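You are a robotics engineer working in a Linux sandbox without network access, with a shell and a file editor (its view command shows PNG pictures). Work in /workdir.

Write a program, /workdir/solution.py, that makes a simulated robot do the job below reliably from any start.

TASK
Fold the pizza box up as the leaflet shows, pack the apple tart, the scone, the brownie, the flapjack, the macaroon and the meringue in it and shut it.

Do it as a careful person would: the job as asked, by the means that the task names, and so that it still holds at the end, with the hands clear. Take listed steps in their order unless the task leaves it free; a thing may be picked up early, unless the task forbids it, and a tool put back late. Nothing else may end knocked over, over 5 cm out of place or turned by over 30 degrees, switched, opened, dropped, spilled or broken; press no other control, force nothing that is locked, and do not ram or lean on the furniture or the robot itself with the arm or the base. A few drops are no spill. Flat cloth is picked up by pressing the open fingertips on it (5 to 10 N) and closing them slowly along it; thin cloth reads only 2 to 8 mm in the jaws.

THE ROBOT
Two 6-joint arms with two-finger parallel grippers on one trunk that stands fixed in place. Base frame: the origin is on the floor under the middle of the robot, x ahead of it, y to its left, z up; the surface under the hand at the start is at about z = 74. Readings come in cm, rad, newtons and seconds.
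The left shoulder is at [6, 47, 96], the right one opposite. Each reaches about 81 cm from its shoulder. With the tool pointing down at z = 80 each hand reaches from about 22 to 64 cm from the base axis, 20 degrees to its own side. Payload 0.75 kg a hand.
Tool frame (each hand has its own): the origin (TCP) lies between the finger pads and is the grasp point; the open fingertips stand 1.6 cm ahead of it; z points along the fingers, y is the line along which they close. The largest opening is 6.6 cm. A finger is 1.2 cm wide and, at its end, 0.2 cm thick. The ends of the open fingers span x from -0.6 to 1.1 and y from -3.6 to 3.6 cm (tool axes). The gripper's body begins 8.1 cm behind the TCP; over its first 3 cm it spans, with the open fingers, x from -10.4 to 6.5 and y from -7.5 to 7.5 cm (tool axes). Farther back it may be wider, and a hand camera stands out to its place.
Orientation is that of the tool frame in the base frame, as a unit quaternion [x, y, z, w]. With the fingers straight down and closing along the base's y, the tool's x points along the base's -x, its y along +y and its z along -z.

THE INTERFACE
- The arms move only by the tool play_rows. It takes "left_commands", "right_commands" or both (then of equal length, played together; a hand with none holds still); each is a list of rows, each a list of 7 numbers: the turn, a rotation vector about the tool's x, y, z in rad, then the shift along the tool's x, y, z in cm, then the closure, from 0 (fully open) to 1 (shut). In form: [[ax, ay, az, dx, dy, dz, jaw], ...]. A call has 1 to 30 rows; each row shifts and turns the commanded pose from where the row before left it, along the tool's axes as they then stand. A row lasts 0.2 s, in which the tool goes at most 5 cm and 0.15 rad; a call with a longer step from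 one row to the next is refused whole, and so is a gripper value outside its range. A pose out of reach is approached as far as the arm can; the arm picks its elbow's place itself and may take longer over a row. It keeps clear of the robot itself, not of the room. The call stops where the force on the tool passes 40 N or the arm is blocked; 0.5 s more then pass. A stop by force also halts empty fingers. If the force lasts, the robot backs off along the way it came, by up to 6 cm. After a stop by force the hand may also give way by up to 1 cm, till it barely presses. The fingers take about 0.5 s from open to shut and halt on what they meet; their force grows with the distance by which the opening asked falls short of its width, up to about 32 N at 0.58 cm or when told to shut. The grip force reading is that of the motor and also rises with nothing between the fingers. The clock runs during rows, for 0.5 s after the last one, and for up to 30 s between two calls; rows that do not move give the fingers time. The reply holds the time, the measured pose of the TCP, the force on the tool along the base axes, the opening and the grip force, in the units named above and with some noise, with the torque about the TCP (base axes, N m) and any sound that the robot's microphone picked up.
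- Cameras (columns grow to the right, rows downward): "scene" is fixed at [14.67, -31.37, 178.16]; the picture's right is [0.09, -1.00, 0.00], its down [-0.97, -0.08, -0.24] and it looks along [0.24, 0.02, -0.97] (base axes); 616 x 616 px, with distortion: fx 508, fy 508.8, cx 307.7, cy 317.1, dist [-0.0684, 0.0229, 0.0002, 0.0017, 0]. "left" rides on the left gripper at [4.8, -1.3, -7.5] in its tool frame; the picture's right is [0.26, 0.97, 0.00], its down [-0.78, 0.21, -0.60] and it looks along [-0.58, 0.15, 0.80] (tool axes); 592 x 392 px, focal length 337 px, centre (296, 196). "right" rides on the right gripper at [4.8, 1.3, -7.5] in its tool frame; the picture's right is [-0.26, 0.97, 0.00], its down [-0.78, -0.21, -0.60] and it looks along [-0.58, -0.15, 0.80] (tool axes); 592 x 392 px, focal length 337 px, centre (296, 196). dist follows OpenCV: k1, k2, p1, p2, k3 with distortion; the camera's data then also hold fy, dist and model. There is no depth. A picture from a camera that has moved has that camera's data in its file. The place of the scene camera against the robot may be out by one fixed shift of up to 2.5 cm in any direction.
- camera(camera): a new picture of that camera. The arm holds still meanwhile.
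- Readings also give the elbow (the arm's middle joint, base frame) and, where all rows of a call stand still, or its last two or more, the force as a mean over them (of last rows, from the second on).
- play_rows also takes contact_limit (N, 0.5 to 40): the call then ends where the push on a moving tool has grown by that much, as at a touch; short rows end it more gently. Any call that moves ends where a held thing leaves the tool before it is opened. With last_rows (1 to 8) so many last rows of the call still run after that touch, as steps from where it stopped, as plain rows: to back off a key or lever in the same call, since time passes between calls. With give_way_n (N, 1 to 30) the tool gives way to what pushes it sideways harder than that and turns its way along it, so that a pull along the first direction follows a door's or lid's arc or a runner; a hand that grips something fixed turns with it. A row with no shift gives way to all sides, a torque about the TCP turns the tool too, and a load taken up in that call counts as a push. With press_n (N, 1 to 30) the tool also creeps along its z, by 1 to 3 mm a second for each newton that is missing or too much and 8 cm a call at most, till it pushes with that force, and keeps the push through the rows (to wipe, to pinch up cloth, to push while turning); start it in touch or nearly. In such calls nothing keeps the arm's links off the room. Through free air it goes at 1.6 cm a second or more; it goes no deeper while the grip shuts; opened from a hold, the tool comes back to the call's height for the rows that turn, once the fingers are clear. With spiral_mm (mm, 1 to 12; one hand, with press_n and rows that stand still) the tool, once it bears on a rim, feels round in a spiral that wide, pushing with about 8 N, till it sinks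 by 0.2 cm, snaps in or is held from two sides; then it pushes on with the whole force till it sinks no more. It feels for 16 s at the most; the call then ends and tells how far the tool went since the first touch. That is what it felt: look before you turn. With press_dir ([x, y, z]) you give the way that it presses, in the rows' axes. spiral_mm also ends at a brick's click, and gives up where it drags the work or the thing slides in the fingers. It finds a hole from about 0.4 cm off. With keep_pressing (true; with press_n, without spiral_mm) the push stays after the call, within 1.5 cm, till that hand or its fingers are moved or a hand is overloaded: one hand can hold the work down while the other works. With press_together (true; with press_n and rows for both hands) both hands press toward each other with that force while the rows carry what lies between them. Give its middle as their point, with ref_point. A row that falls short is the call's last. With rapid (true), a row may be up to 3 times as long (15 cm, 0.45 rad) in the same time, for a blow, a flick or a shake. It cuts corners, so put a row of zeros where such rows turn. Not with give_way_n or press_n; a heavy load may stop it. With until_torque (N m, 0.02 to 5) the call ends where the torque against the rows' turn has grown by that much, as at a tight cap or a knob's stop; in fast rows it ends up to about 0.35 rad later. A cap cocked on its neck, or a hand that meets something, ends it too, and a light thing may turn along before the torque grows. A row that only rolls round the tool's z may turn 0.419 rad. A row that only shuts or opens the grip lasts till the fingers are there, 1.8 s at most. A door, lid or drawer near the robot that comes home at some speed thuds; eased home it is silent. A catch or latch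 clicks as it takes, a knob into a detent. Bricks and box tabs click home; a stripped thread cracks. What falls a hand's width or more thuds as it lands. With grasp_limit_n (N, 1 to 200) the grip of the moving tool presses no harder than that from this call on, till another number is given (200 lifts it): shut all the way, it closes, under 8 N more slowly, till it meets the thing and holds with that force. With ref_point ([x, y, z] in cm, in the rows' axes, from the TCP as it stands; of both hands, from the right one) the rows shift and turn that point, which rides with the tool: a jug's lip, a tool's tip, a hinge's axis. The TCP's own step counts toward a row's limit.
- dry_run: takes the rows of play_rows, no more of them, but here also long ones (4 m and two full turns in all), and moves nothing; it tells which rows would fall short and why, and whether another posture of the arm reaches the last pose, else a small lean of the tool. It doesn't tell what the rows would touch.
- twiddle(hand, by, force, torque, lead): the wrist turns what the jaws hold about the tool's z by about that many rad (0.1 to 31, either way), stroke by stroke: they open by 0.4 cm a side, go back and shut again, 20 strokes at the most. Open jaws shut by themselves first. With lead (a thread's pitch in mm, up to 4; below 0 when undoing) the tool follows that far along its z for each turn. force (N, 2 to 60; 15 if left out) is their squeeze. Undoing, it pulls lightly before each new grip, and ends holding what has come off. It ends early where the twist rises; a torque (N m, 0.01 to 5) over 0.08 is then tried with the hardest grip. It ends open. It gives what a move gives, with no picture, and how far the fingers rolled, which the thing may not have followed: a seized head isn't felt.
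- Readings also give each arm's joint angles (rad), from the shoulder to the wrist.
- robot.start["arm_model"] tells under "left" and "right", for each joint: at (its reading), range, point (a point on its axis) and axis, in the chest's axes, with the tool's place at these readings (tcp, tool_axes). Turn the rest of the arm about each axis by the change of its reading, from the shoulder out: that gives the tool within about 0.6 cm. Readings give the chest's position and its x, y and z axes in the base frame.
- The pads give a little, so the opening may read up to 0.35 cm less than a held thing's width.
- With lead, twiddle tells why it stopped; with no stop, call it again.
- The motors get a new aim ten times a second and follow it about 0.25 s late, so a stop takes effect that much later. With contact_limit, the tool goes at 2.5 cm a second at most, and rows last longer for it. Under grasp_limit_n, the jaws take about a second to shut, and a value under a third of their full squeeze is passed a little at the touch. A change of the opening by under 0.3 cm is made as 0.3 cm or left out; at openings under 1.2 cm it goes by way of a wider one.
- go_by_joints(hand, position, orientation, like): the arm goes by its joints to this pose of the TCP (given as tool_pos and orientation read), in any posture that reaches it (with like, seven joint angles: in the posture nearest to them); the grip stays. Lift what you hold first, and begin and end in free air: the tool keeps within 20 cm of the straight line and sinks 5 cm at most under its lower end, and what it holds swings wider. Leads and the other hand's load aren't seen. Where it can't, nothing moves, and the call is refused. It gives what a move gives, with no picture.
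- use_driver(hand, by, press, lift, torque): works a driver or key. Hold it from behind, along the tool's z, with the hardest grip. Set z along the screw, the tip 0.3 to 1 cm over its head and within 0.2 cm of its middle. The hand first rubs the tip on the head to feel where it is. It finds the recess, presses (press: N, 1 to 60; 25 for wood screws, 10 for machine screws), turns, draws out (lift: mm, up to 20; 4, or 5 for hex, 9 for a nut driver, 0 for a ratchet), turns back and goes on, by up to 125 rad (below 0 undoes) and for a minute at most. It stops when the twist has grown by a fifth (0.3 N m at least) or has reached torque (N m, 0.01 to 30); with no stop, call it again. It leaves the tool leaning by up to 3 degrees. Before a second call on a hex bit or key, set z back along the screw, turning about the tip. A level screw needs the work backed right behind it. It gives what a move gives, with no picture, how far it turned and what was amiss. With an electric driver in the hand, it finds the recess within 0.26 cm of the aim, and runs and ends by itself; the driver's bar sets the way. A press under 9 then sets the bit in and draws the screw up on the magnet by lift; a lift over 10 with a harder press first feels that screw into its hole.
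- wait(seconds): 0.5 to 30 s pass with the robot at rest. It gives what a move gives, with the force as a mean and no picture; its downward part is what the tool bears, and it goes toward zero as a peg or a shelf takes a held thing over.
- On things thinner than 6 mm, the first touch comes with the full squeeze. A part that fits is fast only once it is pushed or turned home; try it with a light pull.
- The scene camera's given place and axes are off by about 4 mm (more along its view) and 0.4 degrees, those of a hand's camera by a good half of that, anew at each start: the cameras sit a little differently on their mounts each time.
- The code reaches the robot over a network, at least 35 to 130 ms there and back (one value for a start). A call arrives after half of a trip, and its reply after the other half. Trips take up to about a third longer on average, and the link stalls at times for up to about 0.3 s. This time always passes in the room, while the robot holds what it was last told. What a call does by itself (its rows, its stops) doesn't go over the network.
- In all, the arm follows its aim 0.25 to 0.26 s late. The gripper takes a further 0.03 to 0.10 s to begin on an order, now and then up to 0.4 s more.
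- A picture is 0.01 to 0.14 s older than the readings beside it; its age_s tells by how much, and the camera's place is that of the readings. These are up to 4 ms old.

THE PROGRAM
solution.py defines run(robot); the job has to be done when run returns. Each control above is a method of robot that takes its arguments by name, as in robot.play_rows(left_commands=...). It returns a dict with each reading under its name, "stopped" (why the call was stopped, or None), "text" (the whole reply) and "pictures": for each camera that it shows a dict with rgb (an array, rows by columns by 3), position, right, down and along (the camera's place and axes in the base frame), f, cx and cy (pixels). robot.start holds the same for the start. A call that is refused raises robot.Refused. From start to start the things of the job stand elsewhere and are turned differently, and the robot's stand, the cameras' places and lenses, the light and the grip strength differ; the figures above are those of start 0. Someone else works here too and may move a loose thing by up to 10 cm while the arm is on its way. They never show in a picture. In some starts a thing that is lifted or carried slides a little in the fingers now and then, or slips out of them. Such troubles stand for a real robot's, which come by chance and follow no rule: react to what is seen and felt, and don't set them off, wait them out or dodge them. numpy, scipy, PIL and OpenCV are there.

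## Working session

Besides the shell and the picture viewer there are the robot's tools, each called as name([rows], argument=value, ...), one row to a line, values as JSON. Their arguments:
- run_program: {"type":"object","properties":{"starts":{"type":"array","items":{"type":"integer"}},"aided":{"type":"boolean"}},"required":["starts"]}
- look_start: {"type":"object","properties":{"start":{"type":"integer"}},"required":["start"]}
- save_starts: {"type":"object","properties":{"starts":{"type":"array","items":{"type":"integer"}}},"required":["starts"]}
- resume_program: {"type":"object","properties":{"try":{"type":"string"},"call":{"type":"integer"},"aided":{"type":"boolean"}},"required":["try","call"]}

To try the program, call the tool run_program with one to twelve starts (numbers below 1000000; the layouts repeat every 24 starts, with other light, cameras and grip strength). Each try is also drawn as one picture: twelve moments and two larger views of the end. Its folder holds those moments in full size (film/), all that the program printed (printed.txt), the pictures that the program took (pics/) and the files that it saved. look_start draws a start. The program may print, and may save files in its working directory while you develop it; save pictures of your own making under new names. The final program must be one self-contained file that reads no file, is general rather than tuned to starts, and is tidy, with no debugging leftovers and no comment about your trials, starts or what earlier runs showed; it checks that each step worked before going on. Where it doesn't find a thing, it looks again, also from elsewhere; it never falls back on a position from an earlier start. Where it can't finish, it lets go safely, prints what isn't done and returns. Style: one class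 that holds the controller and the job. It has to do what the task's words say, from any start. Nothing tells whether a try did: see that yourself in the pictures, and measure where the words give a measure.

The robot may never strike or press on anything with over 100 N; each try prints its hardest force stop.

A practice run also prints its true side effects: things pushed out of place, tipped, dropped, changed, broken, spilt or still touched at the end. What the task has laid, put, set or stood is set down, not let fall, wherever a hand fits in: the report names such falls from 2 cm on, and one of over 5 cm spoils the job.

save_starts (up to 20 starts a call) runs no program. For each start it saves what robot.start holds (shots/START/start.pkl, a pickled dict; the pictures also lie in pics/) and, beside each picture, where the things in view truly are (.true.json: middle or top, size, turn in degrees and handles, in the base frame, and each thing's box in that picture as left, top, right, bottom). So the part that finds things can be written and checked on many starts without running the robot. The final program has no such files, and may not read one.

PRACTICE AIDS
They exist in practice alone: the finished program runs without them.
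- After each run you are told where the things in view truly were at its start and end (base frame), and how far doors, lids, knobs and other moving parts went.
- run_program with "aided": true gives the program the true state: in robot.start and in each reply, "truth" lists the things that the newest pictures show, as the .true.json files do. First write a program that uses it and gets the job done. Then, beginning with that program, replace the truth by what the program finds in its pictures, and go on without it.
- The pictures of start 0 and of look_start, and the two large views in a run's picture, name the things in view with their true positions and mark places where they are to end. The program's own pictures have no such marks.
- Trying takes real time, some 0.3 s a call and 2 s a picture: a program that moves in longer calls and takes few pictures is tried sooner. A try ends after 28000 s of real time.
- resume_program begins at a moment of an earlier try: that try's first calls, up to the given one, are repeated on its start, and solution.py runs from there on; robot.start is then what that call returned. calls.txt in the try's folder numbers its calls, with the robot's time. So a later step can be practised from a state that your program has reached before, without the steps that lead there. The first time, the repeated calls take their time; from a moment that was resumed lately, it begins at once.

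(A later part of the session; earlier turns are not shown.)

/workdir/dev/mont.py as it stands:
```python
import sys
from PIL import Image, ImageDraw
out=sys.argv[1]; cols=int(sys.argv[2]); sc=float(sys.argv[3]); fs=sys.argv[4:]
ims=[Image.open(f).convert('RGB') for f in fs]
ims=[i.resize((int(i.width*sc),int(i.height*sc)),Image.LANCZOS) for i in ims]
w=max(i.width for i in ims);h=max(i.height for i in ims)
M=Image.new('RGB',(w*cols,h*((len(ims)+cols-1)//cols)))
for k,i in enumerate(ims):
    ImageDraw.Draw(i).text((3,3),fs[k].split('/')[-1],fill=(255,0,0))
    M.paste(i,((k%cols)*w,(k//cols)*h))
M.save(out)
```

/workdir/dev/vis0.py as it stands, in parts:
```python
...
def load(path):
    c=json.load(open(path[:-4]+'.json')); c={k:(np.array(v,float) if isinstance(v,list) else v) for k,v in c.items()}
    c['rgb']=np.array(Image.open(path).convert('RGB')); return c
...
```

```bash
cd /workdir; cat src/a_head.py src/b_ctrl.py
```

```text
"""Folds a pizza box from its flat blank, packs six pastries in it and shuts it."""
import math

import cv2
import numpy as np
from scipy import ndimage
from scipy.spatial.transform import Rotation

TABLE = 74.0
CARD = 0.3
WALL_TOP = 0.67
OPEN = 6.6              # widest opening of the jaws
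TIP = 1.6               # the fingertips stand this far ahead of the TCP
X, Y, UP = np.eye(3)
DOWN = np.diag([-1.0, 1.0, -1.0])

FLAPS = {"right side": (9.65, 0, 0, 5.0), "left side": (-9.65, 0, 180, 5.0),
         "right lid wing": (9.24, 26.5, 0, 4.0), "left lid wing": (-9.24, 26.5, 180, 4.0),
         "lid flap": (0, 34.6, 90, 4.0), "inner wall": (0, -15.84, -90, 4.86), "strip": (0, -15.17, -90, 5.55), "front wall": (0, -10.17, -90, 5.8)}

UPPER_ARM, FOREARM, HAND, ELBOW_OFFSET = 30.594, 30.0, 19.97, 0.1974
JOINT_RANGE = np.array([[-3.054, 3.054], [-1.815, 1.222], [0.035, 3.107],
                        [-3.054, 3.054], [-1.833, 2.199], [-3.054, 3.054]])
JOINT_LAG = np.array([1.5, 11.0, 7.0, 3.0, 3.0, 3.5]) * 1e-3    # rad by which friction holds each joint back
JOINT_GIVE = np.array([11.0, 3.2, 5.2, 12.0, 5.5, 15.0]) * 1e-3  # rad by which each yields to 1 N m
FLANGE = np.array([[0.0, 0, 1], [0, 1, 0], [-1, 0, 0]])


def vec(*values):
    return np.array(values, float)


def unit(v):
    return v / np.linalg.norm(v)


def sind(degrees):
    return math.sin(math.radians(degrees))


def cosd(degrees):
    return math.cos(math.radians(degrees))


def spin(rotation_vector):
    return cv2.Rodrigues(np.asarray(rotation_vector, float))[0]


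def turn(axis, degrees):
    return spin(axis * math.radians(degrees))


def rotvec(matrix):
    return Rotation.from_matrix(matrix).as_rotvec()


def wrap(degrees, period=360):
    return (degrees + period / 2) % period - period / 2


def heading(v):
    return math.degrees(math.atan2(v[1], v[0]))


def mirror(hand):
    return 1 if hand == "right" else -1


def shoulder(hand):
    return vec(6, -47 * mirror(hand), 96)


def forward_kinematics(q, hand):
    m, pitch = mirror(hand), q[1] + q[2] - math.pi / 2
    waist = spin(UP * m * q[0])
    wrist = shoulder(hand) + waist @ vec(UPPER_ARM * math.sin(q[1] + ELBOW_OFFSET) + FOREARM * math.cos(pitch), 0,
                                         UPPER_ARM * math.cos(q[1] + ELBOW_OFFSET) - FOREARM * math.sin(pitch))
    axes = waist @ spin(Y * pitch) @ spin(X * m * q[3]) @ spin(Y * q[4]) @ spin(X * m * q[5]) @ FLANGE
    return wrist + HAND * axes[:, 2], axes


def inverse_kinematics(place, axes, hand, near=None):
    """Joint angles for a tool pose, nearest to `near`; None where the wrist is out of reach."""
    m, wrist = mirror(hand), place - HAND * axes[:, 2] - shoulder(hand)
    waist, radius, span = math.atan2(wrist[1], wrist[0]), math.hypot(*wrist[:2]), np.linalg.norm(wrist)
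    if not 2 < span < UPPER_ARM + FOREARM - 1e-3:
        return None
    lean = math.atan2(radius, wrist[2]) - math.acos((UPPER_ARM ** 2 + span ** 2 - FOREARM ** 2) / (2 * UPPER_ARM * span))
    pitch = math.atan2(UPPER_ARM * math.cos(lean) - wrist[2], radius - UPPER_ARM * math.sin(lean))
    rest = (spin(UP * waist) @ spin(Y * pitch)).T @ axes @ FLANGE.T
    q = vec(m * waist, lean - ELBOW_OFFSET, pitch - lean + ELBOW_OFFSET + math.pi / 2,
            m * math.atan2(rest[1, 0], -rest[2, 0]), math.acos(np.clip(rest[0, 0], -1, 1)),
            m * math.atan2(rest[0, 1], rest[0, 2]))
    if near is None:
        return q
    postures = [q, q * vec(1, 1, 1, 1, -1, 1) + vec(0, 0, 0, math.pi, 0, math.pi)]
    for posture in postures:
        posture[[3, 5]] += 2 * math.pi * np.round((near - posture)[[3, 5]] / (2 * math.pi))
    return min(postures, key=lambda posture: np.abs(posture - near).sum())


def joint_margin(q):
    return -1.0 if q is None else float(np.minimum(q - JOINT_RANGE[:, 0], JOINT_RANGE[:, 1] - q).min())


def gravity_sag(q):
    """How far the shoulder and the elbow come to rest below their command."""
    pitch = q[1] + q[2] - math.pi / 2
    from_elbow = FOREARM * math.cos(pitch) + 10 * math.cos(pitch + q[4])
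    return vec(0, 4.5e-4 * (UPPER_ARM * math.sin(q[1] + ELBOW_OFFSET) + from_elbow), 2e-4 * from_elbow, 0, 0, 0)


def joint_strain(q, hand, push):
    """How far the joints yield when the fingertips push with this force (N)."""
    def work(angles):
        place, axes = forward_kinematics(angles, hand)
        return (place + TIP * axes[:, 2]) @ push / 100

    if not push.any():
        return np.zeros(6)
    return JOINT_GIVE * vec(*((work(q + 1e-4 * one) - work(q)) / 1e-4 for one in np.eye(6)))


def aim(place, axes, opening=None, push=0.0):
    """A waypoint: the pose of the TCP, the opening (None keeps it) and the fingertips' push (a number: downward)."""
    return place, axes, opening, -UP * push if np.isscalar(push) else push


class Unfinished(Exception):
    """A step of the job could not be done."""


class PizzaBoxJob:

    # ---------------------------------------------------------------- the arms

    def start_arms(self):
        self.reading = self.robot.start
        self.closure = {"left": 0.0, "right": 0.0}
        self.drag = {hand: np.zeros(6) for hand in self.closure}     # which way each joint last moved
        self.goal, self.command, self.was = {}, {}, {hand: self.joints(hand) for hand in self.closure}
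        for hand in self.closure:
            self.rebase(hand)

    def pose(self, hand="right"):
        return (np.array(self.reading[hand + "_tool_pos"], float),
                Rotation.from_quat(self.reading[hand + "_orientation"]).as_matrix())

    def joints(self, hand="right"):
        return np.delete(np.array(self.reading[hand + "_joint angles"], float), 2)

    def opening(self, hand="right"):
        return self.reading[hand + "_opening"]

    def force(self, hand="right"):
        return np.array(self.reading.get(hand + "_mean force", self.reading[hand + "_wrist_force"]), float)

    def solve(self, place, axes, hand, near=None):
        q = inverse_kinematics(place, axes, hand, near)
        if q is None:
            raise Unfinished("a place is out of the arm's reach")
        return q

    def command_for(self, q, hand):
        """The pose to command so that the soft joints come to rest at q."""
        return forward_kinematics(q - gravity_sag(q) + JOINT_LAG * self.drag[hand], hand)

    def rebase(self, hand):
        """Takes a free hand's measured pose as the start of its next move."""
        q = self.joints(hand)
        exact = inverse_kinematics(*self.pose(hand), hand, q)
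        q = q if exact is None else exact
        told = inverse_kinematics(*self.command[hand], hand, q) if hand in self.command else None
        if told is not None:
            stood = np.abs(q - self.was[hand]) < 0.006
            self.drag[hand] = np.where(stood, np.clip((told + gravity_sag(q) - q) / JOINT_LAG, -1, 1), self.drag[hand])
        self.goal[hand] = (*self.pose(hand), np.zeros(3))
        self.command[hand] = self.command_for(q, hand)

    def feel(self, hand="right"):
        """Takes a pressing hand's measured pose and push as the start of its next move.

        Returns by how much the joints' command lies beyond what these two explain."""
        q, push = self.solve(*self.pose(hand), hand, self.joints(hand)), -self.force(hand)
        self.goal[hand] = (*self.pose(hand), push)
        return self.solve(*self.command[hand], hand, q) - q - joint_strain(q, hand, push)

    def move(self, *waypoints, hand="right", step=3.0, swing=6.5, loaded=False, bias=None, **options):
        """Goes through the waypoints by at most step cm and swing degrees a row; tells whether nothing stopped it.

        A loaded hand goes on from where it was told to be, a free one from where it is."""
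        if not loaded:
            self.rebase(hand)
        (place, axes, push), sent, closure = self.goal[hand], self.command[hand], self.closure[hand]
        self.was[hand] = self.joints(hand)
        q = self.solve(place, axes, hand, self.was[hand])
        strained = q + joint_strain(q, hand, push)
        rows, states = [], []
        for to_place, to_axes, opening, to_push in waypoints:
            to_closure = closure if opening is None else float(np.clip(1 - opening / OPEN, 0, 1))
            twist = rotvec(axes.T @ to_axes)
            count = math.ceil(max(np.linalg.norm(to_place - place) / step, math.degrees(np.linalg.norm(twist)) / swing,
                                  np.linalg.norm(to_push - push) / 8, 0.5) - 1e-6)
            for part in np.arange(1, count + 1) / count:
                goal = place + (to_place - place) * part, axes @ spin(twist * part), push + (to_push - push) * part
                q, before = self.solve(*goal[:2], hand, q), strained
                strained = q + joint_strain(q, hand, goal[2])
                self.drag[hand] = np.clip(self.drag[hand] + (strained - before) / 0.003, -1, 1)
                command = self.command_for(strained, hand) if bias is None else forward_kinematics(strained + bias, hand)
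                jaw = closure + (to_closure - closure) * part
                roll, way = rotvec(sent[1].T @ command[1]), command[0] - sent[0]
                pieces = math.ceil(max(np.linalg.norm(roll) / 0.148, np.linalg.norm(way) / 4.9, 1))
                for _ in range(pieces):
                    rows.append([float(v) for v in (*(roll / pieces), *(sent[1].T @ way / pieces), jaw)])
                    sent = sent[0] + way / pieces, sent[1] @ spin(roll / pieces)
                    states.append((goal, sent, jaw, self.drag[hand]))
            place, axes, push, closure = to_place, to_axes, to_push, to_closure
        for first in range(0, len(rows), 30):
            batch = rows[first:first + 30]
            self.reading = self.robot.play_rows(**{hand + "_commands": batch}, **options)
            self.goal[hand], self.command[hand], self.closure[hand], self.drag[hand] = states[first + len(batch) - 1]
            if self.reading["stopped"] or "out of reach" in self.reading["text"]:
                self.goal[hand], self.command[hand] = (*self.pose(hand), np.zeros(3)), self.pose(hand)
                self.drag[hand] = np.clip(gravity_sag(self.joints(hand)) / JOINT_LAG, -1, 1)
                if self.closure[hand] < 1:
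                    self.closure[hand] = float(np.clip(1 - self.opening(hand) / OPEN, 0, 1))
                return False
        return True

    def settle(self, place, axes, hand="right", opening=None, within=0.15, **options):
        """Goes to a pose in free air and corrects what the joints fall short by."""
        for _ in range(3):
            self.move(aim(place, axes, opening), hand=hand, **options)
            now, now_axes = self.pose(hand)
            tips = now + TIP * now_axes[:, 2] - place - TIP * axes[:, 2]
            if np.linalg.norm(tips) < within and np.linalg.norm(rotvec(now_axes.T @ axes)) < 0.015:
                return

    def shift(self, by, hand="right", opening=None, **options):
        place, axes = self.goal[hand][:2] if options.get("loaded") else self.pose(hand)
        return self.move(aim(place + by, axes, opening), hand=hand, **options)

    def grip(self, opening, hand="right", **options):
        place, axes, push = self.goal[hand]
        return self.move(aim(place, axes, opening, push), hand=hand, loaded=True, **options)

    def pause(self, seconds):
        self.reading = self.robot.wait(seconds=seconds)

    def travel(self, place, axes, hand="right", opening=None, floor=9.5):
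        """Goes to a pose through the air, by the joints, with the TCP at least floor cm over the table."""
        now, now_axes = self.pose(hand)
        start, end = (vec(*p[:2], max(p[2], TABLE + floor)) for p in (now, place))
        first, last = self.solve(start, now_axes, hand, self.joints(hand)), self.solve(end, axes, hand)
        way = [aim(start, now_axes)] if start[2] > now[2] + 0.1 else []
        count = math.ceil(max(np.abs(last - first).max() / 0.11, np.linalg.norm(end - start) / 3.5, 1))
        for part in np.arange(1, count + 1) / count:
            on_way, way_axes = forward_kinematics(first + (last - first) * part, hand)
            on_way[2] = max(on_way[2], TABLE + floor)
            way.append(aim(on_way, way_axes, opening))
        if end[2] > place[2]:
            way.append(aim(place, axes, opening))
        return self.move(*way, hand=hand, step=4.0, swing=7.5)
```

```bash
cd /workdir; cat src/c_job.py; cat src/dev.py; cat tmp/e.py
```

```text
    def __init__(self, robot):
        self.robot = robot
        self.start_arms()

    # ---------------------------------------------------------------- folding

    def at(self, x, y, z=0.0):
        return self.centre + turn(UP, self.yaw) @ vec(x, y, z)

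    def crease(self, name):
        """A point of a flap's crease on the table, the way out along the flat flap, and the flap's width."""
        x, y, out, width = FLAPS[name]
        self.origin = vec(x, y, 0)
        return self.at(x, y), turn(UP, self.yaw + out) @ X, width

    def stance(self, hinge, out, least, most):
        """The hand's axes across a crease that keep the joints off their limits while it rolls from least to most.

        Also tells which finger is the outer one, how far the tip's corner hangs down and how far the roll can go."""
        axis, best = np.cross(out, UP), None
        for lean in (0, 8, -8, 16, -16, 24, -24):
            for outer in (1, -1):
                axes = turn(out, lean) @ np.column_stack([np.cross(UP, outer * out), outer * out, -UP])
                q, worst, reached = None, 0.25, least
                for roll in np.linspace(least, most, 16):
                    rolled = turn(axis, roll) @ axes
                    q = inverse_kinematics(hinge + 2 * rolled[:, 1] * outer - 0.5 * rolled[:, 2], rolled, "right", q)
                    if joint_margin(q) < 0.08:
                        break
                    worst, reached = min(worst, joint_margin(q), abs(q[4]) - 0.08), roll
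                score = reached / 50 + worst - abs(lean) * 1e-3
                if best is None or score > best[0]:
                    best = score, axes, outer, max(0.6 * axes[2, 0], -1.1 * axes[2, 0]), reached
        return best[1:]

    def finger_aim(self, tip, axes, finger, opening, push=0.0, closing=None):
        """The waypoint that puts one fingertip (or with 0 their middle) at tip."""
        return aim(tip - axes @ vec(0, finger * opening / 2, TIP), axes, opening if closing is None else closing, push)

    def persist(self, *waypoints, **options):
        """A loaded move that goes on where it is cut short only because the card has shifted in the jaws."""
        if self.move(*waypoints, loaded=True, **options):
            return True
        if "left the tool" not in (self.reading["stopped"] or ""):
            return False
        place, axes = self.pose()
        gaps = [np.linalg.norm(w[0] - place) + 5 * np.linalg.norm(rotvec(axes.T @ w[1])) for w in waypoints]
        return self.move(*waypoints[int(np.argmin(gaps)):], loaded=True, **options)

    def pivot(self, out, finger, push, roll=0.0, opening=None, closing=None, slide=0.0, gain=0.7, rate=2.5, back=0.0, **options):
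        """Rolls the hand and changes its opening about a fingertip that presses with the given push.

        With closing the jaws are told to close without the hand making up for it."""
        bias, now = self.feel(), self.opening()
        place, axes, felt = self.goal["right"]
        tip, to = place + axes @ vec(0, finger * now / 2, TIP - back), now if opening is None else opening
        count, way = math.ceil(max(abs(roll) / rate, abs(to - now) / 0.4, 1)), []
        for part in np.arange(1, count + 1) / count:
            rolled = turn(np.cross(out, UP), roll * part) @ axes
            goal = self.finger_aim(tip + out * slide * part + back * rolled[:, 2], rolled, finger,
                                   now + (to - now) * part, felt + (push - felt) * gain * min(1, 2 * part))
            way.append(aim(*goal[:2], closing if opening is None else goal[2], goal[3]))
        return self.move(*way, way[-1], way[-1], loaded=True, bias=bias, swing=8, **options)

    def bearing(self, out):
        """Where the table's push on the fingertips acts: from -0.5 at the inner tip to 0.5 at the outer one."""
        force, moment = self.force(), np.array(self.reading["right_moment"])
        return (100 * moment @ np.cross(out, UP) - TIP * force @ out) / max(force[2], 5.0) / self.opening()

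    def prise(self, name, angle):
        """Raises a flat or low flap: one fingertip pins the card behind the crease, the other lifts the flap's edge."""
        hinge, out, width = self.crease(name)
        axes, outer, heel, most = self.stance(hinge, out, -8, 48)
        reach = width * cosd(angle)
        wide, axes = min(OPEN, reach + 1.9), turn(np.cross(out, UP), -7) @ axes

        def grasp(fold):
            press, pinch = np.interp(fold, (16, 40, 70), (28, 21, 16)), np.interp(fold + angle, (14, 24, 36, 56), (19, 15, 10, 6))
            return -press * (UP + 0.42 * out), float(pinch)

        above = self.finger_aim(hinge + out * (reach + 0.7) + UP * (heel + 0.8), axes, outer, wide)
        self.travel(above[0] + UP * (1 + width * sind(angle)), axes, opening=wide)
        self.settle(*above[:2])
        self.shift(-0.7 * UP, step=0.5)
        for _ in range(4):
            if self.force()[2] > 2.5:
                break
            self.pivot(out, outer, -5 * UP, gain=1)
        self.tell('touch')
        self.pivot(out, outer, -3 * UP - 2.5 * out, slide=-1.0, gain=1)
        self.tell('slid')
        push, pinch = grasp(angle)
        self.pivot(out, outer, push, gain=0.85, roll=1.5)
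        for _ in range(14):
            if self.bearing(out) < 0.25:
                break
            self.pivot(out, outer, push, roll=0.7)
        self.tell(f'level {math.degrees(math.asin(outer*self.pose()[1][2,1])):.1f} b {self.bearing(out):.2f}')
        self.pivot(out, -outer, push, closing=reach - 0.3, grasp_limit_n=7)
        self.pivot(out, -outer, push, closing=self.opening() - 0.8, grasp_limit_n=pinch)
        self.tell(f'pinch b {self.bearing(out):.2f}')
        rolled = -2
        while rolled < most - 1 and (self.reading["right_gripper_force"] > 2.5 or angle > 18) and self.opening() > 2.5:
            roll = min(np.interp(rolled + angle, (0, 8, 25), (1.5, 3, 6)), most - rolled)
            rolled += roll
            push, pinch = grasp(angle + 1.25 * rolled)
            self.pivot(out, -outer, push, roll=roll, closing=self.opening() - 0.8, grasp_limit_n=pinch)
            self.tell(f'rolled {rolled:.0f}')
        self.pivot(out, -outer, -8 * UP, closing=min(OPEN, self.opening() + 0.8))
        self.pivot(out, -outer, -8 * UP, roll=min(0, 6 - rolled), opening=OPEN, rate=7, grasp_limit_n=200)
        self.shift(0.4 * out + UP * (2.5 + width * sind(angle + 20)), step=1.5)
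        self.tell('off')

    def fold_over(self, name, angle, to, lean=40, hold=2):
        """Folds a half-raised flap by closing the jaws on it, with one fingertip pinning the card behind its crease."""
        hinge, out, width = self.crease(name)
        axes, outer, heel, lean = self.stance(hinge, out, -3, lean)
        overhang = max(width * cosd(angle), 0) + CARD / 2
        inset = min(OPEN - 0.6 - overhang, width + 0.3)

        def gap(fold, roll):
            if fold < 90 + roll:
                return width * cosd(fold - roll) + CARD / 2 * (sind(fold - roll) - sind(roll)) + inset * cosd(roll)
            return (inset * sind(fold) + CARD / 2 * (1 + cosd(fold))) / sind(fold - roll)

        while width * cosd(to - lean) + inset * cosd(lean) < 0.45:
            to -= 1
        tip = hinge - inset * out + UP * (CARD + heel)
        above = self.finger_aim(tip + UP * (width * sind(angle) + 0.8), axes, -outer, OPEN)
        self.travel(above[0] + UP, axes, opening=OPEN)
        self.settle(*above[:2])
        self.move(self.finger_aim(tip + 0.4 * UP, axes, -outer, OPEN), self.finger_aim(tip, axes, -outer, OPEN, 5), step=0.8)
        push = -18 * UP - 3 * out
        self.pivot(out, -outer, push, gain=0.9)
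        self.tell(f'down inset {inset:.1f} to {to} lean {lean:.0f}')
        upright, rolled = min(to, 90 + lean), 0.0
        for part in (0.33, 0.67, 1):
            fold = angle + (upright - angle) * part
            self.pivot(out, -outer, push, roll=lean * part - rolled, opening=min(OPEN, gap(fold, lean * part)), rate=5,
                       grasp_limit_n=20)
            rolled = lean * part
            self.tell(f'fold {fold:.0f}')
        self.pivot(out, -outer, push, opening=gap(to, lean) - 0.05)
        self.tell(f'fold {to:.0f}')
        self.pause(hold)
        self.pivot(out, -outer, push / 2, roll=-lean / 2, opening=min(OPEN, inset + 2.2), rate=7, grasp_limit_n=200)
        self.pivot(out, -outer, push / 3, roll=-lean / 2, opening=OPEN, rate=7)
        self.shift(UP * (width + 1.5), step=1.5)
        self.tell('off')

    def take_flap(self, name, angle, along):
        """Grips a standing flap by its faces; returns the pose of the hand."""
        hinge, out, width = self.crease(name)
        hinge = hinge + turn(UP, self.yaw) @ Y * along
        axes, outer, heel, _ = self.stance(hinge, out, angle - 90, 0)
        rolled = turn(np.cross(out, UP), angle - 90)
        above, astride = (self.finger_aim(hinge + rolled @ UP * radius, rolled @ axes, 0, 4) for radius in (width + 1, width - 2.6))
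        self.travel(*above[:2], opening=4)
        self.move(astride, step=1.5)
        self.tell('astride')
        self.grip(0, grasp_limit_n=200)
        self.tell('gripped')
        return astride[:2]

    def carry(self, name, angle, x, y, yaw):
        """Slides the box to a place by one of its standing sides."""
        place, axes = self.take_flap(name, angle, along=4.0)
        change, goal, way = wrap(yaw - self.yaw), vec(x, y, TABLE), []
        for part in np.linspace(0, 1, 5)[1:]:
            turned = turn(UP, change * part)
            way.append(aim(self.centre + (goal - self.centre) * part + turned @ (place - self.centre), turned @ axes, 0))
        self.persist(*way, step=1.0, swing=2.5)
        self.tell('carried')
        self.move(aim(*way[-1][:2], 4), aim(*way[-1][:2], 4), aim(way[-1][0] + 5 * UP, way[-1][1], 4), loaded=True, step=1.5)
        self.tell('off')

    def fold_ear(self, name, angle, to, hold=10):
        """Takes an ear by its faces and swings it in about its upright crease."""
        side, end = (1 if "right" in name else -1), (1 if "back" in name else -1)
        self.origin = vec(9.65 * side, 9.82 * end, 0)
        lean = self.angles["right side" if side > 0 else "left side"]
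        box = turn(UP, self.yaw)
        up = box @ vec(side * cosd(lean), 0, sind(lean))
        hinge, along = self.at(9.65 * side, 9.82 * end, CARD / 2), box @ Y * end

        def holding(fold, opening, finger, height=2.2):
            reach = turn(up, fold * side * end) @ along
            axes = np.column_stack([finger * reach, np.cross(-up, finger * reach), -up])
            return self.finger_aim(hinge + reach * 3.3 + up * height, axes, 0, opening)

        def margin(finger):
            return min(joint_margin(inverse_kinematics(*holding(f, 0, finger)[:2], "right", near)) for f in folds
                       for near in [inverse_kinematics(*holding((angle + to) / 2, 0, finger)[:2], "right")])

        folds = np.linspace(angle, to, 24)
        finger = max((1, -1), key=margin)
        print('   finger', finger, margin(1), margin(-1))
        self.travel(*holding(angle, 3, finger, 6)[:2], opening=3)
        self.move(holding(angle, 3, finger), step=1.5)
        self.tell('astride')
        self.grip(0, grasp_limit_n=200)
        self.tell('gripped')
        for chunk in np.array_split(folds[1:], 4):
            self.persist(*(holding(f, 0, finger) for f in chunk))
            self.tell(f'ear {chunk[-1]:.0f}')
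        self.pause(hold)
        rest = 0.68 * (to - 14)
        self.persist(*(holding(f, 0, finger) for f in np.linspace(to, rest, 10)[1:]))
        self.tell('back')
        self.move(holding(rest, 2.5, finger), holding(rest, 2.5, finger), holding(rest, 2.5, finger, 6.5), loaded=True, step=1.5)
        self.tell('off')

    def roll_in(self, wall, hook):
        """Rolls the inner wall over the ears: a fingertip leans on it till they give way, the other finger backs the front wall."""
        hinge, out, _ = self.crease("front wall")
        axes, outer, heel, _ = self.stance(hinge, out, -3, 3)

        def way(angle):
            return out * cosd(angle) + UP * sind(angle)

        def leading(wall, slope, opening=OPEN, clear=0.0):
            tip = (hinge + UP * (CARD / 2 + heel) + 5.0 * way(wall) + WALL_TOP * way(wall + 9)
                   + 3.9 * way(slope) + (CARD / 2 + clear) * way(slope - 90))
            return self.finger_aim(tip, axes, -outer, opening)

        def fingertip(finger):
            place, now_axes = self.pose()
            return place + now_axes @ vec(0, finger * self.opening() / 2, TIP)

        above = leading(wall, wall + hook, clear=1.0)
        self.travel(above[0] + 2 * UP, axes, opening=OPEN, floor=11.5)
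        self.settle(*above[:2])
        self.move(leading(wall, wall + hook), leading(wall + 3, 155), leading(62, 170), leading(76, 187), leading(84, 197, 5.2),
                  leading(90, 203, 4.0), step=0.5, loaded=True, grasp_limit_n=10)
        self.tell('led')
        level = fingertip(-outer)[2]
        for _ in range(40):
            self.pivot(out, -outer, -29 * UP, closing=self.opening() - 0.6)
            self.pause(8)
            self.tell('lean')
            if fingertip(-outer)[2] < level - 1.5:
                break
        backing = fingertip(outer)
        for opening, height in ((2.6, 2.2), (2.0, 1.7), (1.4, 1.3), (0.9, 1.2)):
            self.persist(self.finger_aim(vec(*backing[:2], TABLE + height + heel), axes, outer, opening, closing=opening - 0.4), step=0.4, grasp_limit_n=20)
            self.tell(f'close {opening}')
        self.grip(0, grasp_limit_n=200)
        self.tell('pinch')


# ======================================================= development harness
import pickle, base64, time, re
np.set_printoptions(precision=2, suppress=True, linewidth=220)
LOG=open('log.txt','w')
def log(*a):
    print(*a,file=LOG); LOG.flush()
class Spy:
    def __init__(s, robot, n):
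        s.r=robot; s.start=robot.start; s.Refused=robot.Refused; s.n=n; s.truth={}; s.fresh=[]; s.note(robot.start)
    def note(s, r):
        if r.get('truth'):
            s.fresh=[t['name'] for t in r['truth']]
            for t in r['truth']: s.truth[t['name']]=t
        return r
    def __getattr__(s, k):
        def f(**kw):
            r=getattr(s.r,k)(**kw); s.n+=1
            if r.get('stopped'): log(f'  [{s.n}] STOP', r['stopped'].replace('stopped in ','').replace(' (right hand)','')[:70])
            for l in r['text'].split('\n'):
                if 'out of reach' in l or 'sound' in l or 'hear' in l or 'click' in l or 'thud' in l: log(f'  [{s.n}] !!', l[:200])
            return s.note(r)
        return f
SHORT={'right side':'Rs','left side':'Ls','front wall':'Fw','wall top':'Wt','inner wall':'Iw','right front ear':'Rfe','left front ear':'Lfe','right back ear':'Rbe','left back ear':'Lbe','back wall':'Bw','lid':'Lid','right lid wing':'Rw','left lid wing':'Lw','lid flap':'Fl'}
class Dev(PizzaBoxJob):
    def true_box(s):
        T=s.robot.truth; b=T['pizza box']; c=vec(*b['centre'][:2],TABLE); yaw=b['yaw']
        P={'right side':(9.65,0),'left side':(-9.65,0),'front wall':(0,-10.17),'back wall':(0,10.16)}
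        pr=[(vec(*P[k],0),vec(*T['pizza box '+k]['pivot'][:2],TABLE)) for k in P if 'pizza box '+k in s.robot.fresh]+[(vec(0,0,0),c)]
        if len(pr)>2:
            a=np.array([p[0] for p in pr]); w=np.array([p[1] for p in pr]); a0,w0=a.mean(0),w.mean(0); a=a-a0; w=w-w0
            yaw=math.degrees(math.atan2((a[:,0]*w[:,1]-a[:,1]*w[:,0]).sum(),(a[:,:2]*w[:,:2]).sum())); c=w0-turn(UP,yaw)@a0
        return c,yaw
    def observe(s):
        s.centre,s.yaw=s.true_box(); s.angles=s.true_angles()
    def true_angles(s): return {k[10:]:t['now'] for k,t in s.robot.truth.items() if 'now' in t}
    def fold(s,name):
        a=s.true_angles(); return a.get(name,0)+(a.get('wall top',0) if name=='inner wall' else 0)
    def tell(s,tag='',hand='right'):
        origin=getattr(s,'origin',None)
        p,R=s.pose(hand); o=s.opening(hand); txt=''
        if s.robot.truth:
            c,yaw=s.true_box(); B=turn(UP,yaw); b=s.robot.truth['pizza box']
            tips=[B.T@(p+R@vec(0,k*o/2,TIP)-c)-(0 if origin is None else origin) for k in (-1,1)]
            txt=f"{np.round(tips[0],1)}{np.round(tips[1],1)} box {c[0]:.1f},{c[1]:.1f},{yaw%360:.1f}"+(f" z{b['centre'][2]} t{b['tilt']}" if b['tilt'] or b['centre'][2]>74.2 else '')+' '+' '.join(f"{SHORT[k]}={v:.0f}" for k,v in s.true_angles().items() if abs(v)>1.5 and 'pizza box '+k in s.robot.fresh)
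        r=s.reading
        log(re.sub(' +',' ',f"{s.robot.n} {tag}: op {o:.2f}/{r[hand+'_gripper_force']:.0f} F{np.round(s.force(hand)).astype(int)} M{np.round(r[hand+'_moment'],1)} {txt}").replace('[ ','['))
    def mark(s,name):
        s.pause(0.5)
        st={k:v for k,v in s.__dict__.items() if k not in ('robot','reading') and not k.startswith('_')}
        pickle.dump((s.robot.n,st,s.robot.truth),open(f'mark_{name}.pkl','wb')); print(f'== mark {name} at call {s.robot.n}, t={s.reading["time"]}')
def stand(d,name,target=80,most=139,lean=40):
    for k in range(7):
        d.observe(); a=d.fold(name); log('--',name,a)
        if a>target: break
        if a<33: d.prise('strip' if name=='inner wall' and a<5 else name,max(a,0))
        else: d.fold_over(name,a,most,lean)
    d.observe(); print(name,'stands at',d.fold(name),'after',k)
def place(d,name):
    d.observe()
    if np.linalg.norm(d.centre[:2]-(42,-46))>2 or abs(wrap(d.yaw-180))>4: d.carry(name,d.angles[name],42,-46,180); d.observe()
def survey(d):
    d.travel(vec(24,-76,104),turn(UP,-60)@DOWN); d.robot.camera(camera='scene')
def make(robot):
    if STATE is None: return Dev(Spy(robot,0))
    n,st,truth=pickle.loads(base64.b64decode(STATE)); spy=Spy(robot,n); spy.truth={**truth,**spy.truth}
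    d=Dev(spy); d.__dict__.update(st); return d
def run(robot):
    d=make(robot); d.observe()
    hinge,out,_=d.crease('front wall')
    axes,outer,heel,_=d.stance(hinge,out,-3,3)
    d.pivot(out,outer,0*UP,gain=1); d.tell('eased')
    p,R=d.pose()
    d.move(aim(p-0.4*out,R,2.0),aim(p-1.2*out,R,4.5),aim(p-1.4*out,R,OPEN),step=0.5); d.tell('open')
    d.shift(7*UP,step=1.5); d.tell('up'); d.robot.camera(camera='right')
    d.observe(); hinge,out,_=d.crease('front wall')
    side=np.cross(UP,out)
    axes,outer,heel,_=d.stance(hinge,side,-3,3)
    w=d.fold('front wall'); top=hinge+out*(5*cosd(w)-0.3)+UP*5.9
    mid=axes@vec(0.25,0,0)
    a=d.finger_aim(top-mid+UP*1.0,axes,0,OPEN)
    d.travel(*a[:2],opening=OPEN); d.settle(*a[:2]); d.tell('above'); d.mark('above')
    d.move(d.finger_aim(top-mid,axes,0,OPEN,4),step=0.4); d.tell('touch')
    for f in (10,18,26,33,33,33):
        d.pivot(out,0,-f*(UP+0.25*out),gain=0.9); d.tell(f'press {f}')
    d.robot.camera(camera='right')
    d.shift(4*UP); d.tell('off'); d.mark('front')
    d.robot.camera(camera='right')
```

View /workdir/tmp/leaf.png

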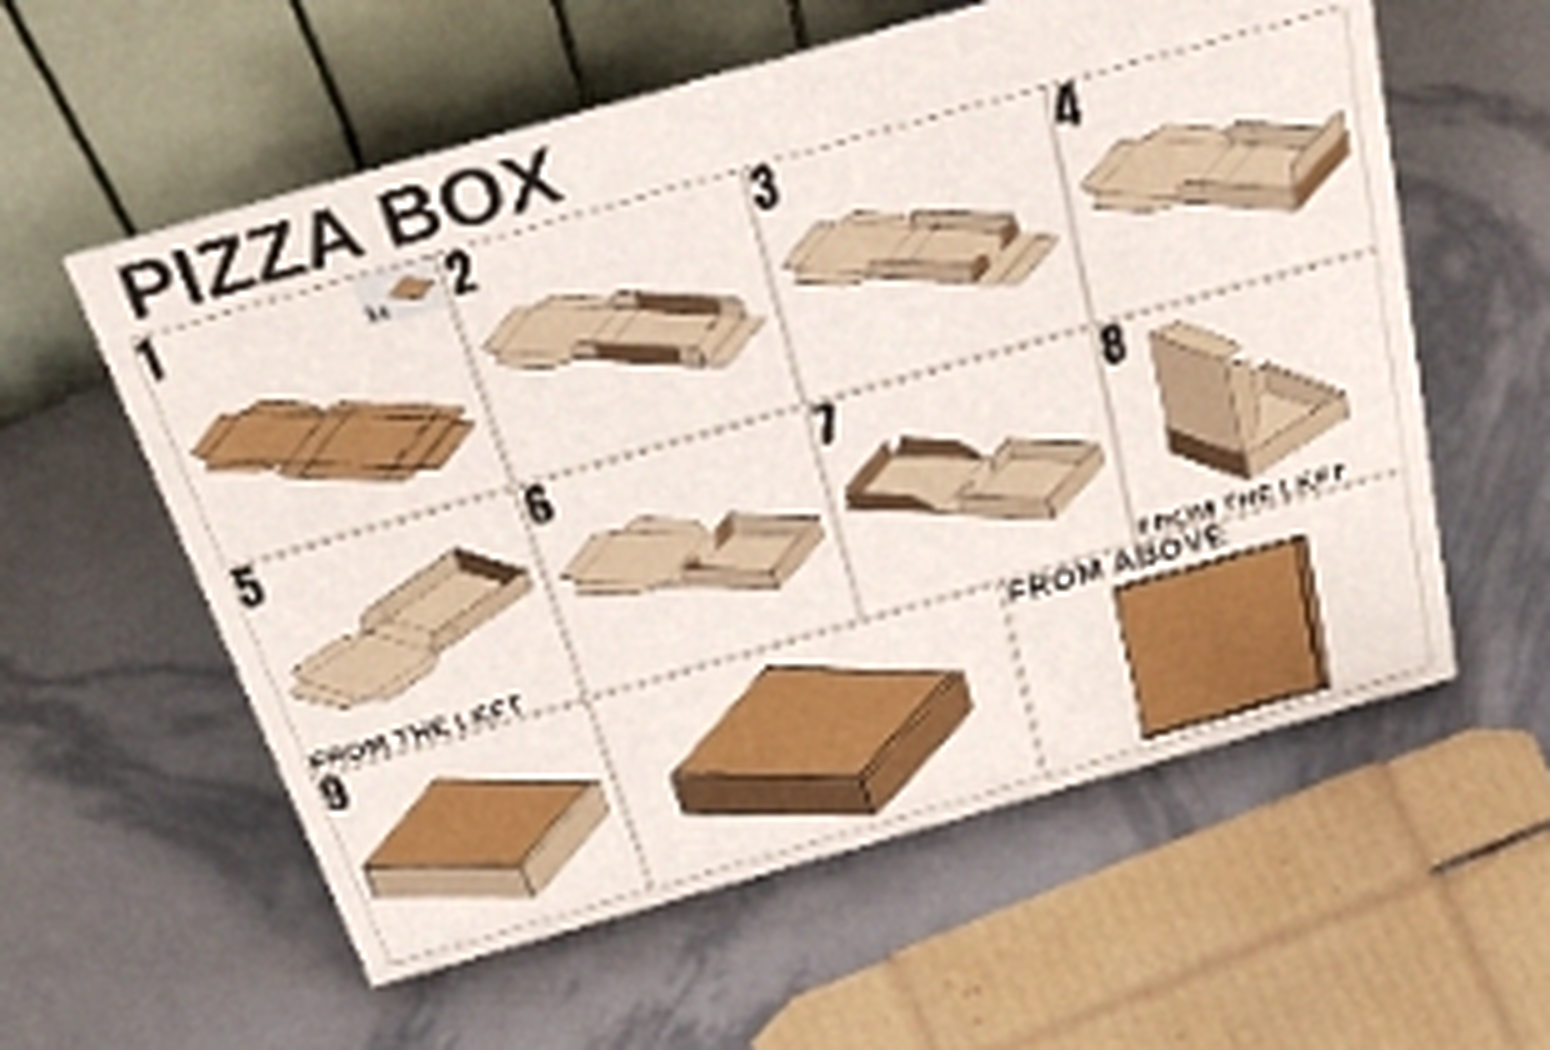

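```bash
cd /workdir; ls runs/047*/ runs/047*/pics runs/048*/pics; cat runs/047*/log.txt | tail -30; cat runs/048*/log.txt; cat tmp/H.py | head -50
```

```text
runs/047_start9/:
calls.txt
film
film.png
log.txt
mark_pinched.pkl
pics
printed.txt
solution.py

runs/047_start9/pics:
484_right.json
484_right.png
488_right.json
488_right.png

runs/048_start9/pics:
488_right.json
488_right.png
500_right.json
500_right.png
503_right.json
503_right.png
404 led: op 4.12/0 F[-2 1 13] M[-0.3 0.1 -0.1] [0.1 3.3 4.8][0.1 -0.8 4.8] box 42.5,-48.7,182.2 Rfe=88 Rs=84 Wt=10 Iw=103 Fw=83 Ls=92
406 lean: op 4.06/9 F[2 0 20] M[-0.2 -0. -0. ] [0.1 3.4 4.7][0.1 -0.6 4.7] box 42.5,-48.7,182.2 Rfe=89 Rs=84 Wt=8 Iw=104 Fw=85 Ls=92
408 lean: op 4.03/8 F[4 0 22] M[-0.3 0.1 0. ] [0.1 3.7 4.5][0.1 -0.4 4.5] box 42.5,-48.7,182.2 Rfe=89 Rs=84 Wt=7 Iw=105 Fw=88 Ls=92
410 lean: op 4.00/9 F[3 -1 21] M[-0.3 -0. -0. ] [0.1 3.9 4.3][0.1 -0.1 4.3] box 42.5,-48.7,182.0 Rfe=90 Rs=84 Wt=7 Iw=105 Fw=90 Ls=92
412 lean: op 3.95/8 F[4 0 22] M[-0.3 0. 0. ] [0.1 3.9 4.1][0.1 -0.1 4.1] box 42.5,-48.7,182.0 Rfe=95 Rs=84 Wt=9 Iw=106 Fw=91 Ls=92
414 lean: op 3.86/8 F[3 1 21] M[-0.1 0. 0. ] [0.1 3.8 3.9][0.1 -0.1 3.9] box 42.4,-48.7,182.2 Rfe=94 Rs=84 Wt=10 Iw=108 Fw=91 Ls=92
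416 lean: op 3.70/8 F[6 1 18] M[-0.1 0. 0. ] [0.1 3.6 3.6][0.1 -0.1 3.6] box 42.4,-48.7,182.2 Rfe=92 Rs=84 Wt=11 Iw=113 Fw=91 Ls=92
418 lean: op 3.25/6 F[6 2 13] M[-0. -0. -0.] [0.2 3.1 3. ][0.2 -0.1 3. ] box 42.2,-48.8,182.5 Rfe=90 Rs=85 Wt=13 Iw=121 Fw=90 Ls=92
419 close 2.6: op 2.83/16 F[-6 -2 15] M[-0. 0.3 -0. ] [0.2 2.8 2.8][0.1 -0.1 2.8] box 42.3,-48.8,182.5 Rfe=90 Rs=85 Wt=17 Iw=124 Fw=91 Ls=92
420 close 2.0: op 1.99/12 F[-8 -1 17] M[-0. 0. -0.1] [0. 1.9 2.3][-0. -0.1 2.3] box 42.4,-48.8,182.5 Rfe=90 Rs=86 Wt=32 Iw=126 Fw=90 Ls=87
421 close 1.4: op 1.20/11 F[-4 0 14] M[-0.1 0.2 -0. ] [0. 1.1 1.8][0. -0.1 1.8] box 42.5,-48.8,182.6 Rfe=90 Rs=87 Wt=50 Iw=123 Fw=90 Ls=87
422 close 0.9: op 0.84/17 F[-4 -2 13] M[-0. 0.1 -0. ] [0.1 0.8 1.7][0. -0.1 1.7] box 42.5,-48.8,182.5 Rfe=90 Rs=88 Wt=58 Iw=122 Fw=91 Ls=88
423 pinch: op 0.81/32 F[-4 -1 14] M[0.2 0.4 -0.1] [0. 0.7 1.6][0. -0.1 1.7] box 42.5,-48.8,182.6 Rfe=90 Rs=88 Wt=59 Iw=121 Fw=90 Ls=88
424 p: op 0.81/32 F[-4 -1 15] M[0.1 0.3 -0.1] [0. 0.7 1.6][-0. -0.1 1.7] box 42.5,-48.8,182.6 z74.3 t1 Rfe=90 Rs=88 Wt=59 Iw=120 Fw=90 Ls=88
426 open: op 2.02/0 F[-1 0 1] M[0. -0.1 0. ] [0.1 1.9 1.7][0. -0.1 1.7] box 42.5,-48.2,182.6 Rfe=90 Rs=88 Wt=45 Iw=118 Fw=90 Ls=88
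427 open: op 4.03/0 F[0 0 0] M[-0.1 0.1 0. ] [0.1 3.5 1.7][-0. -0.5 1.7] box 42.4,-47.7,182.6 Rfe=89 Rs=88 Wt=35 Iw=104 Fw=87 Ls=88
428 up: op 4.09/7 F[0 0 -3] M[0.1 -0. 0. ] [0.2 3.9 7.1][0.2 -0.2 7.2] box 42.8,-47.2,183.3 z78.9 t4 Rfe=89 Rs=87 Wt=28 Iw=102 Fw=84 Bw=-3 Ls=87
425 eased: op 0.81/32 F[-3 -1 6] M[0. 0.3 -0. ] [0. 0.7 1.7][-0. -0.1 1.7] box 42.5,-48.8,182.6 z74.3 t1 Rfe=90 Rs=88 Wt=59 Iw=120 Fw=90 Ls=88
426 open: op 6.61/0 F[4 0 -3] M[0. -0. 0.] [0.1 4.2 1.5][0. -2.4 1.5] box 42.5,-49.6,182.9 Rfe=85 Rs=85 Wt=28 Iw=86 Fw=59 Ls=85
427 up: op 6.61/0 F[-1 -1 -2] M[0. -0.1 -0. ] [-0.1 3.8 8.6][-0.3 -2.8 8.6] box 42.5,-50.1,183.3 Rfe=82 Rs=84 Wt=28 Iw=85 Fw=52 Ls=84
431 above: op 6.61/0 F[-3 0 0] M[0. -0.1 0. ] [-3.2 -3. 6.8][3.4 -3. 6.9] box 42.5,-50.1,183.3 Rfe=82 Rs=84 Wt=28 Iw=85 Fw=52 Ls=84
433 touch: op 6.61/0 F[1 0 1] M[-0. 0.1 0. ] [-3.1 -3.1 5.6][3.5 -3.1 5.7] box 42.5,-50.1,183.3 Rfe=82 Rs=84 Wt=28 Iw=85 Fw=52 Ls=84
434 press 10: op 6.61/0 F[1 1 4] M[0. -0.1 0. ] [-2.8 -2.9 5.2][3.8 -2.9 5.3] box 42.5,-50.1,183.3 Rfe=82 Rs=84 Wt=28 Iw=85 Fw=52 Ls=84
435 press 18: op 6.58/0 F[2 4 14] M[-0.1 -0.4 0.2] [-2.8 -2.9 5.1][3.8 -2.8 5.3] box 42.5,-50.1,183.3 Rfe=82 Rs=84 Wt=30 Iw=84 Fw=51 Ls=84
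436 press 26: op 6.61/0 F[2 6 20] M[-0.1 -0.6 0.2] [-2.8 -3. 5.1][3.8 -2.8 5.2] box 42.5,-50.1,183.3 Rfe=82 Rs=84 Wt=32 Iw=82 Fw=50 Ls=84
437 press 33: op 6.61/0 F[2 9 26] M[0. -0.7 0.2] [-2.7 -3. 5.1][3.9 -2.8 5.2] box 42.5,-50.1,183.2 z74.3 t1 Rfe=82 Rs=84 Wt=36 Iw=78 Fw=49 Ls=84
438 press 33: op 6.61/0 F[3 10 29] M[-0. -0.8 0.2] [-2.8 -3.1 5. ][3.8 -2.9 5.1] box 42.5,-50.1,183.3 z74.4 t1 Rfe=82 Rs=84 Wt=39 Iw=76 Fw=48 Bw=-2 Ls=84
439 press 33: op 6.61/0 F[1 10 29] M[-0.1 -0.4 0.3] [-2.8 -3.2 4.9][3.8 -3. 5. ] box 42.5,-50.1,183.2 z74.6 t2 Rfe=82 Rs=84 Wt=39 Iw=76 Fw=48 Bw=-2 Ls=84
441 off: op 6.61/0 F[0 0 -2] M[0.1 -0.1 -0. ] [-2.4 -3.2 6.5][4.2 -3.5 7. ] box 41.8,-52.5,183.9 Rfe=78 Rs=82 Wt=31 Iw=82 Fw=42 Ls=82
exec(open('/workdir/src/a_head.py').read()+'    pass\n')
np.set_printoptions(precision=2,suppress=True,linewidth=200)
def straddle(n,sign,lean):
    y=sign*n; z=-UP; return turn(n,lean)@np.column_stack([np.cross(y,z),y,z])
```

View /workdir/start0/pics/000_scene.png

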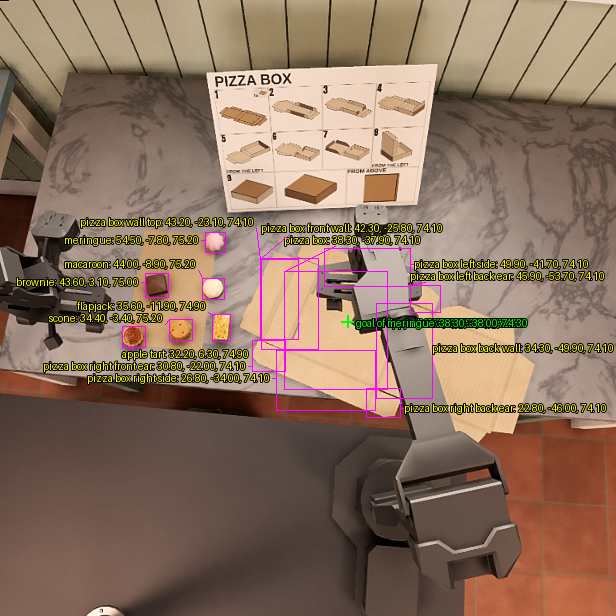

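```bash
cd /workdir; python3 dev/mont.py tmp/m.png 2 1.3 runs/047*/pics/484_right.png runs/047*/pics/488_right.png runs/048*/pics/488_right.png runs/048*/pics/503_right.png; ls runs/047*/film; cat runs/047*/printed.txt | tail -30; python3 - <<'E'
import json,glob
f=sorted(glob.glob('/workdir/shots/0/**/*scene*.true.json',recursive=True))[0]
for t in json.load(open(f)): print(t)
E
```

```text
00_679s.png
01_679s.png
02_717s.png
03_717s.png
04_717s.png
05_717s.png
06_757s.png
07_757s.png
08_757s.png
09_757s.png
10_770s.png
11_770s.png
== mark pinched at call 424, t=764.2
time_s
things
```

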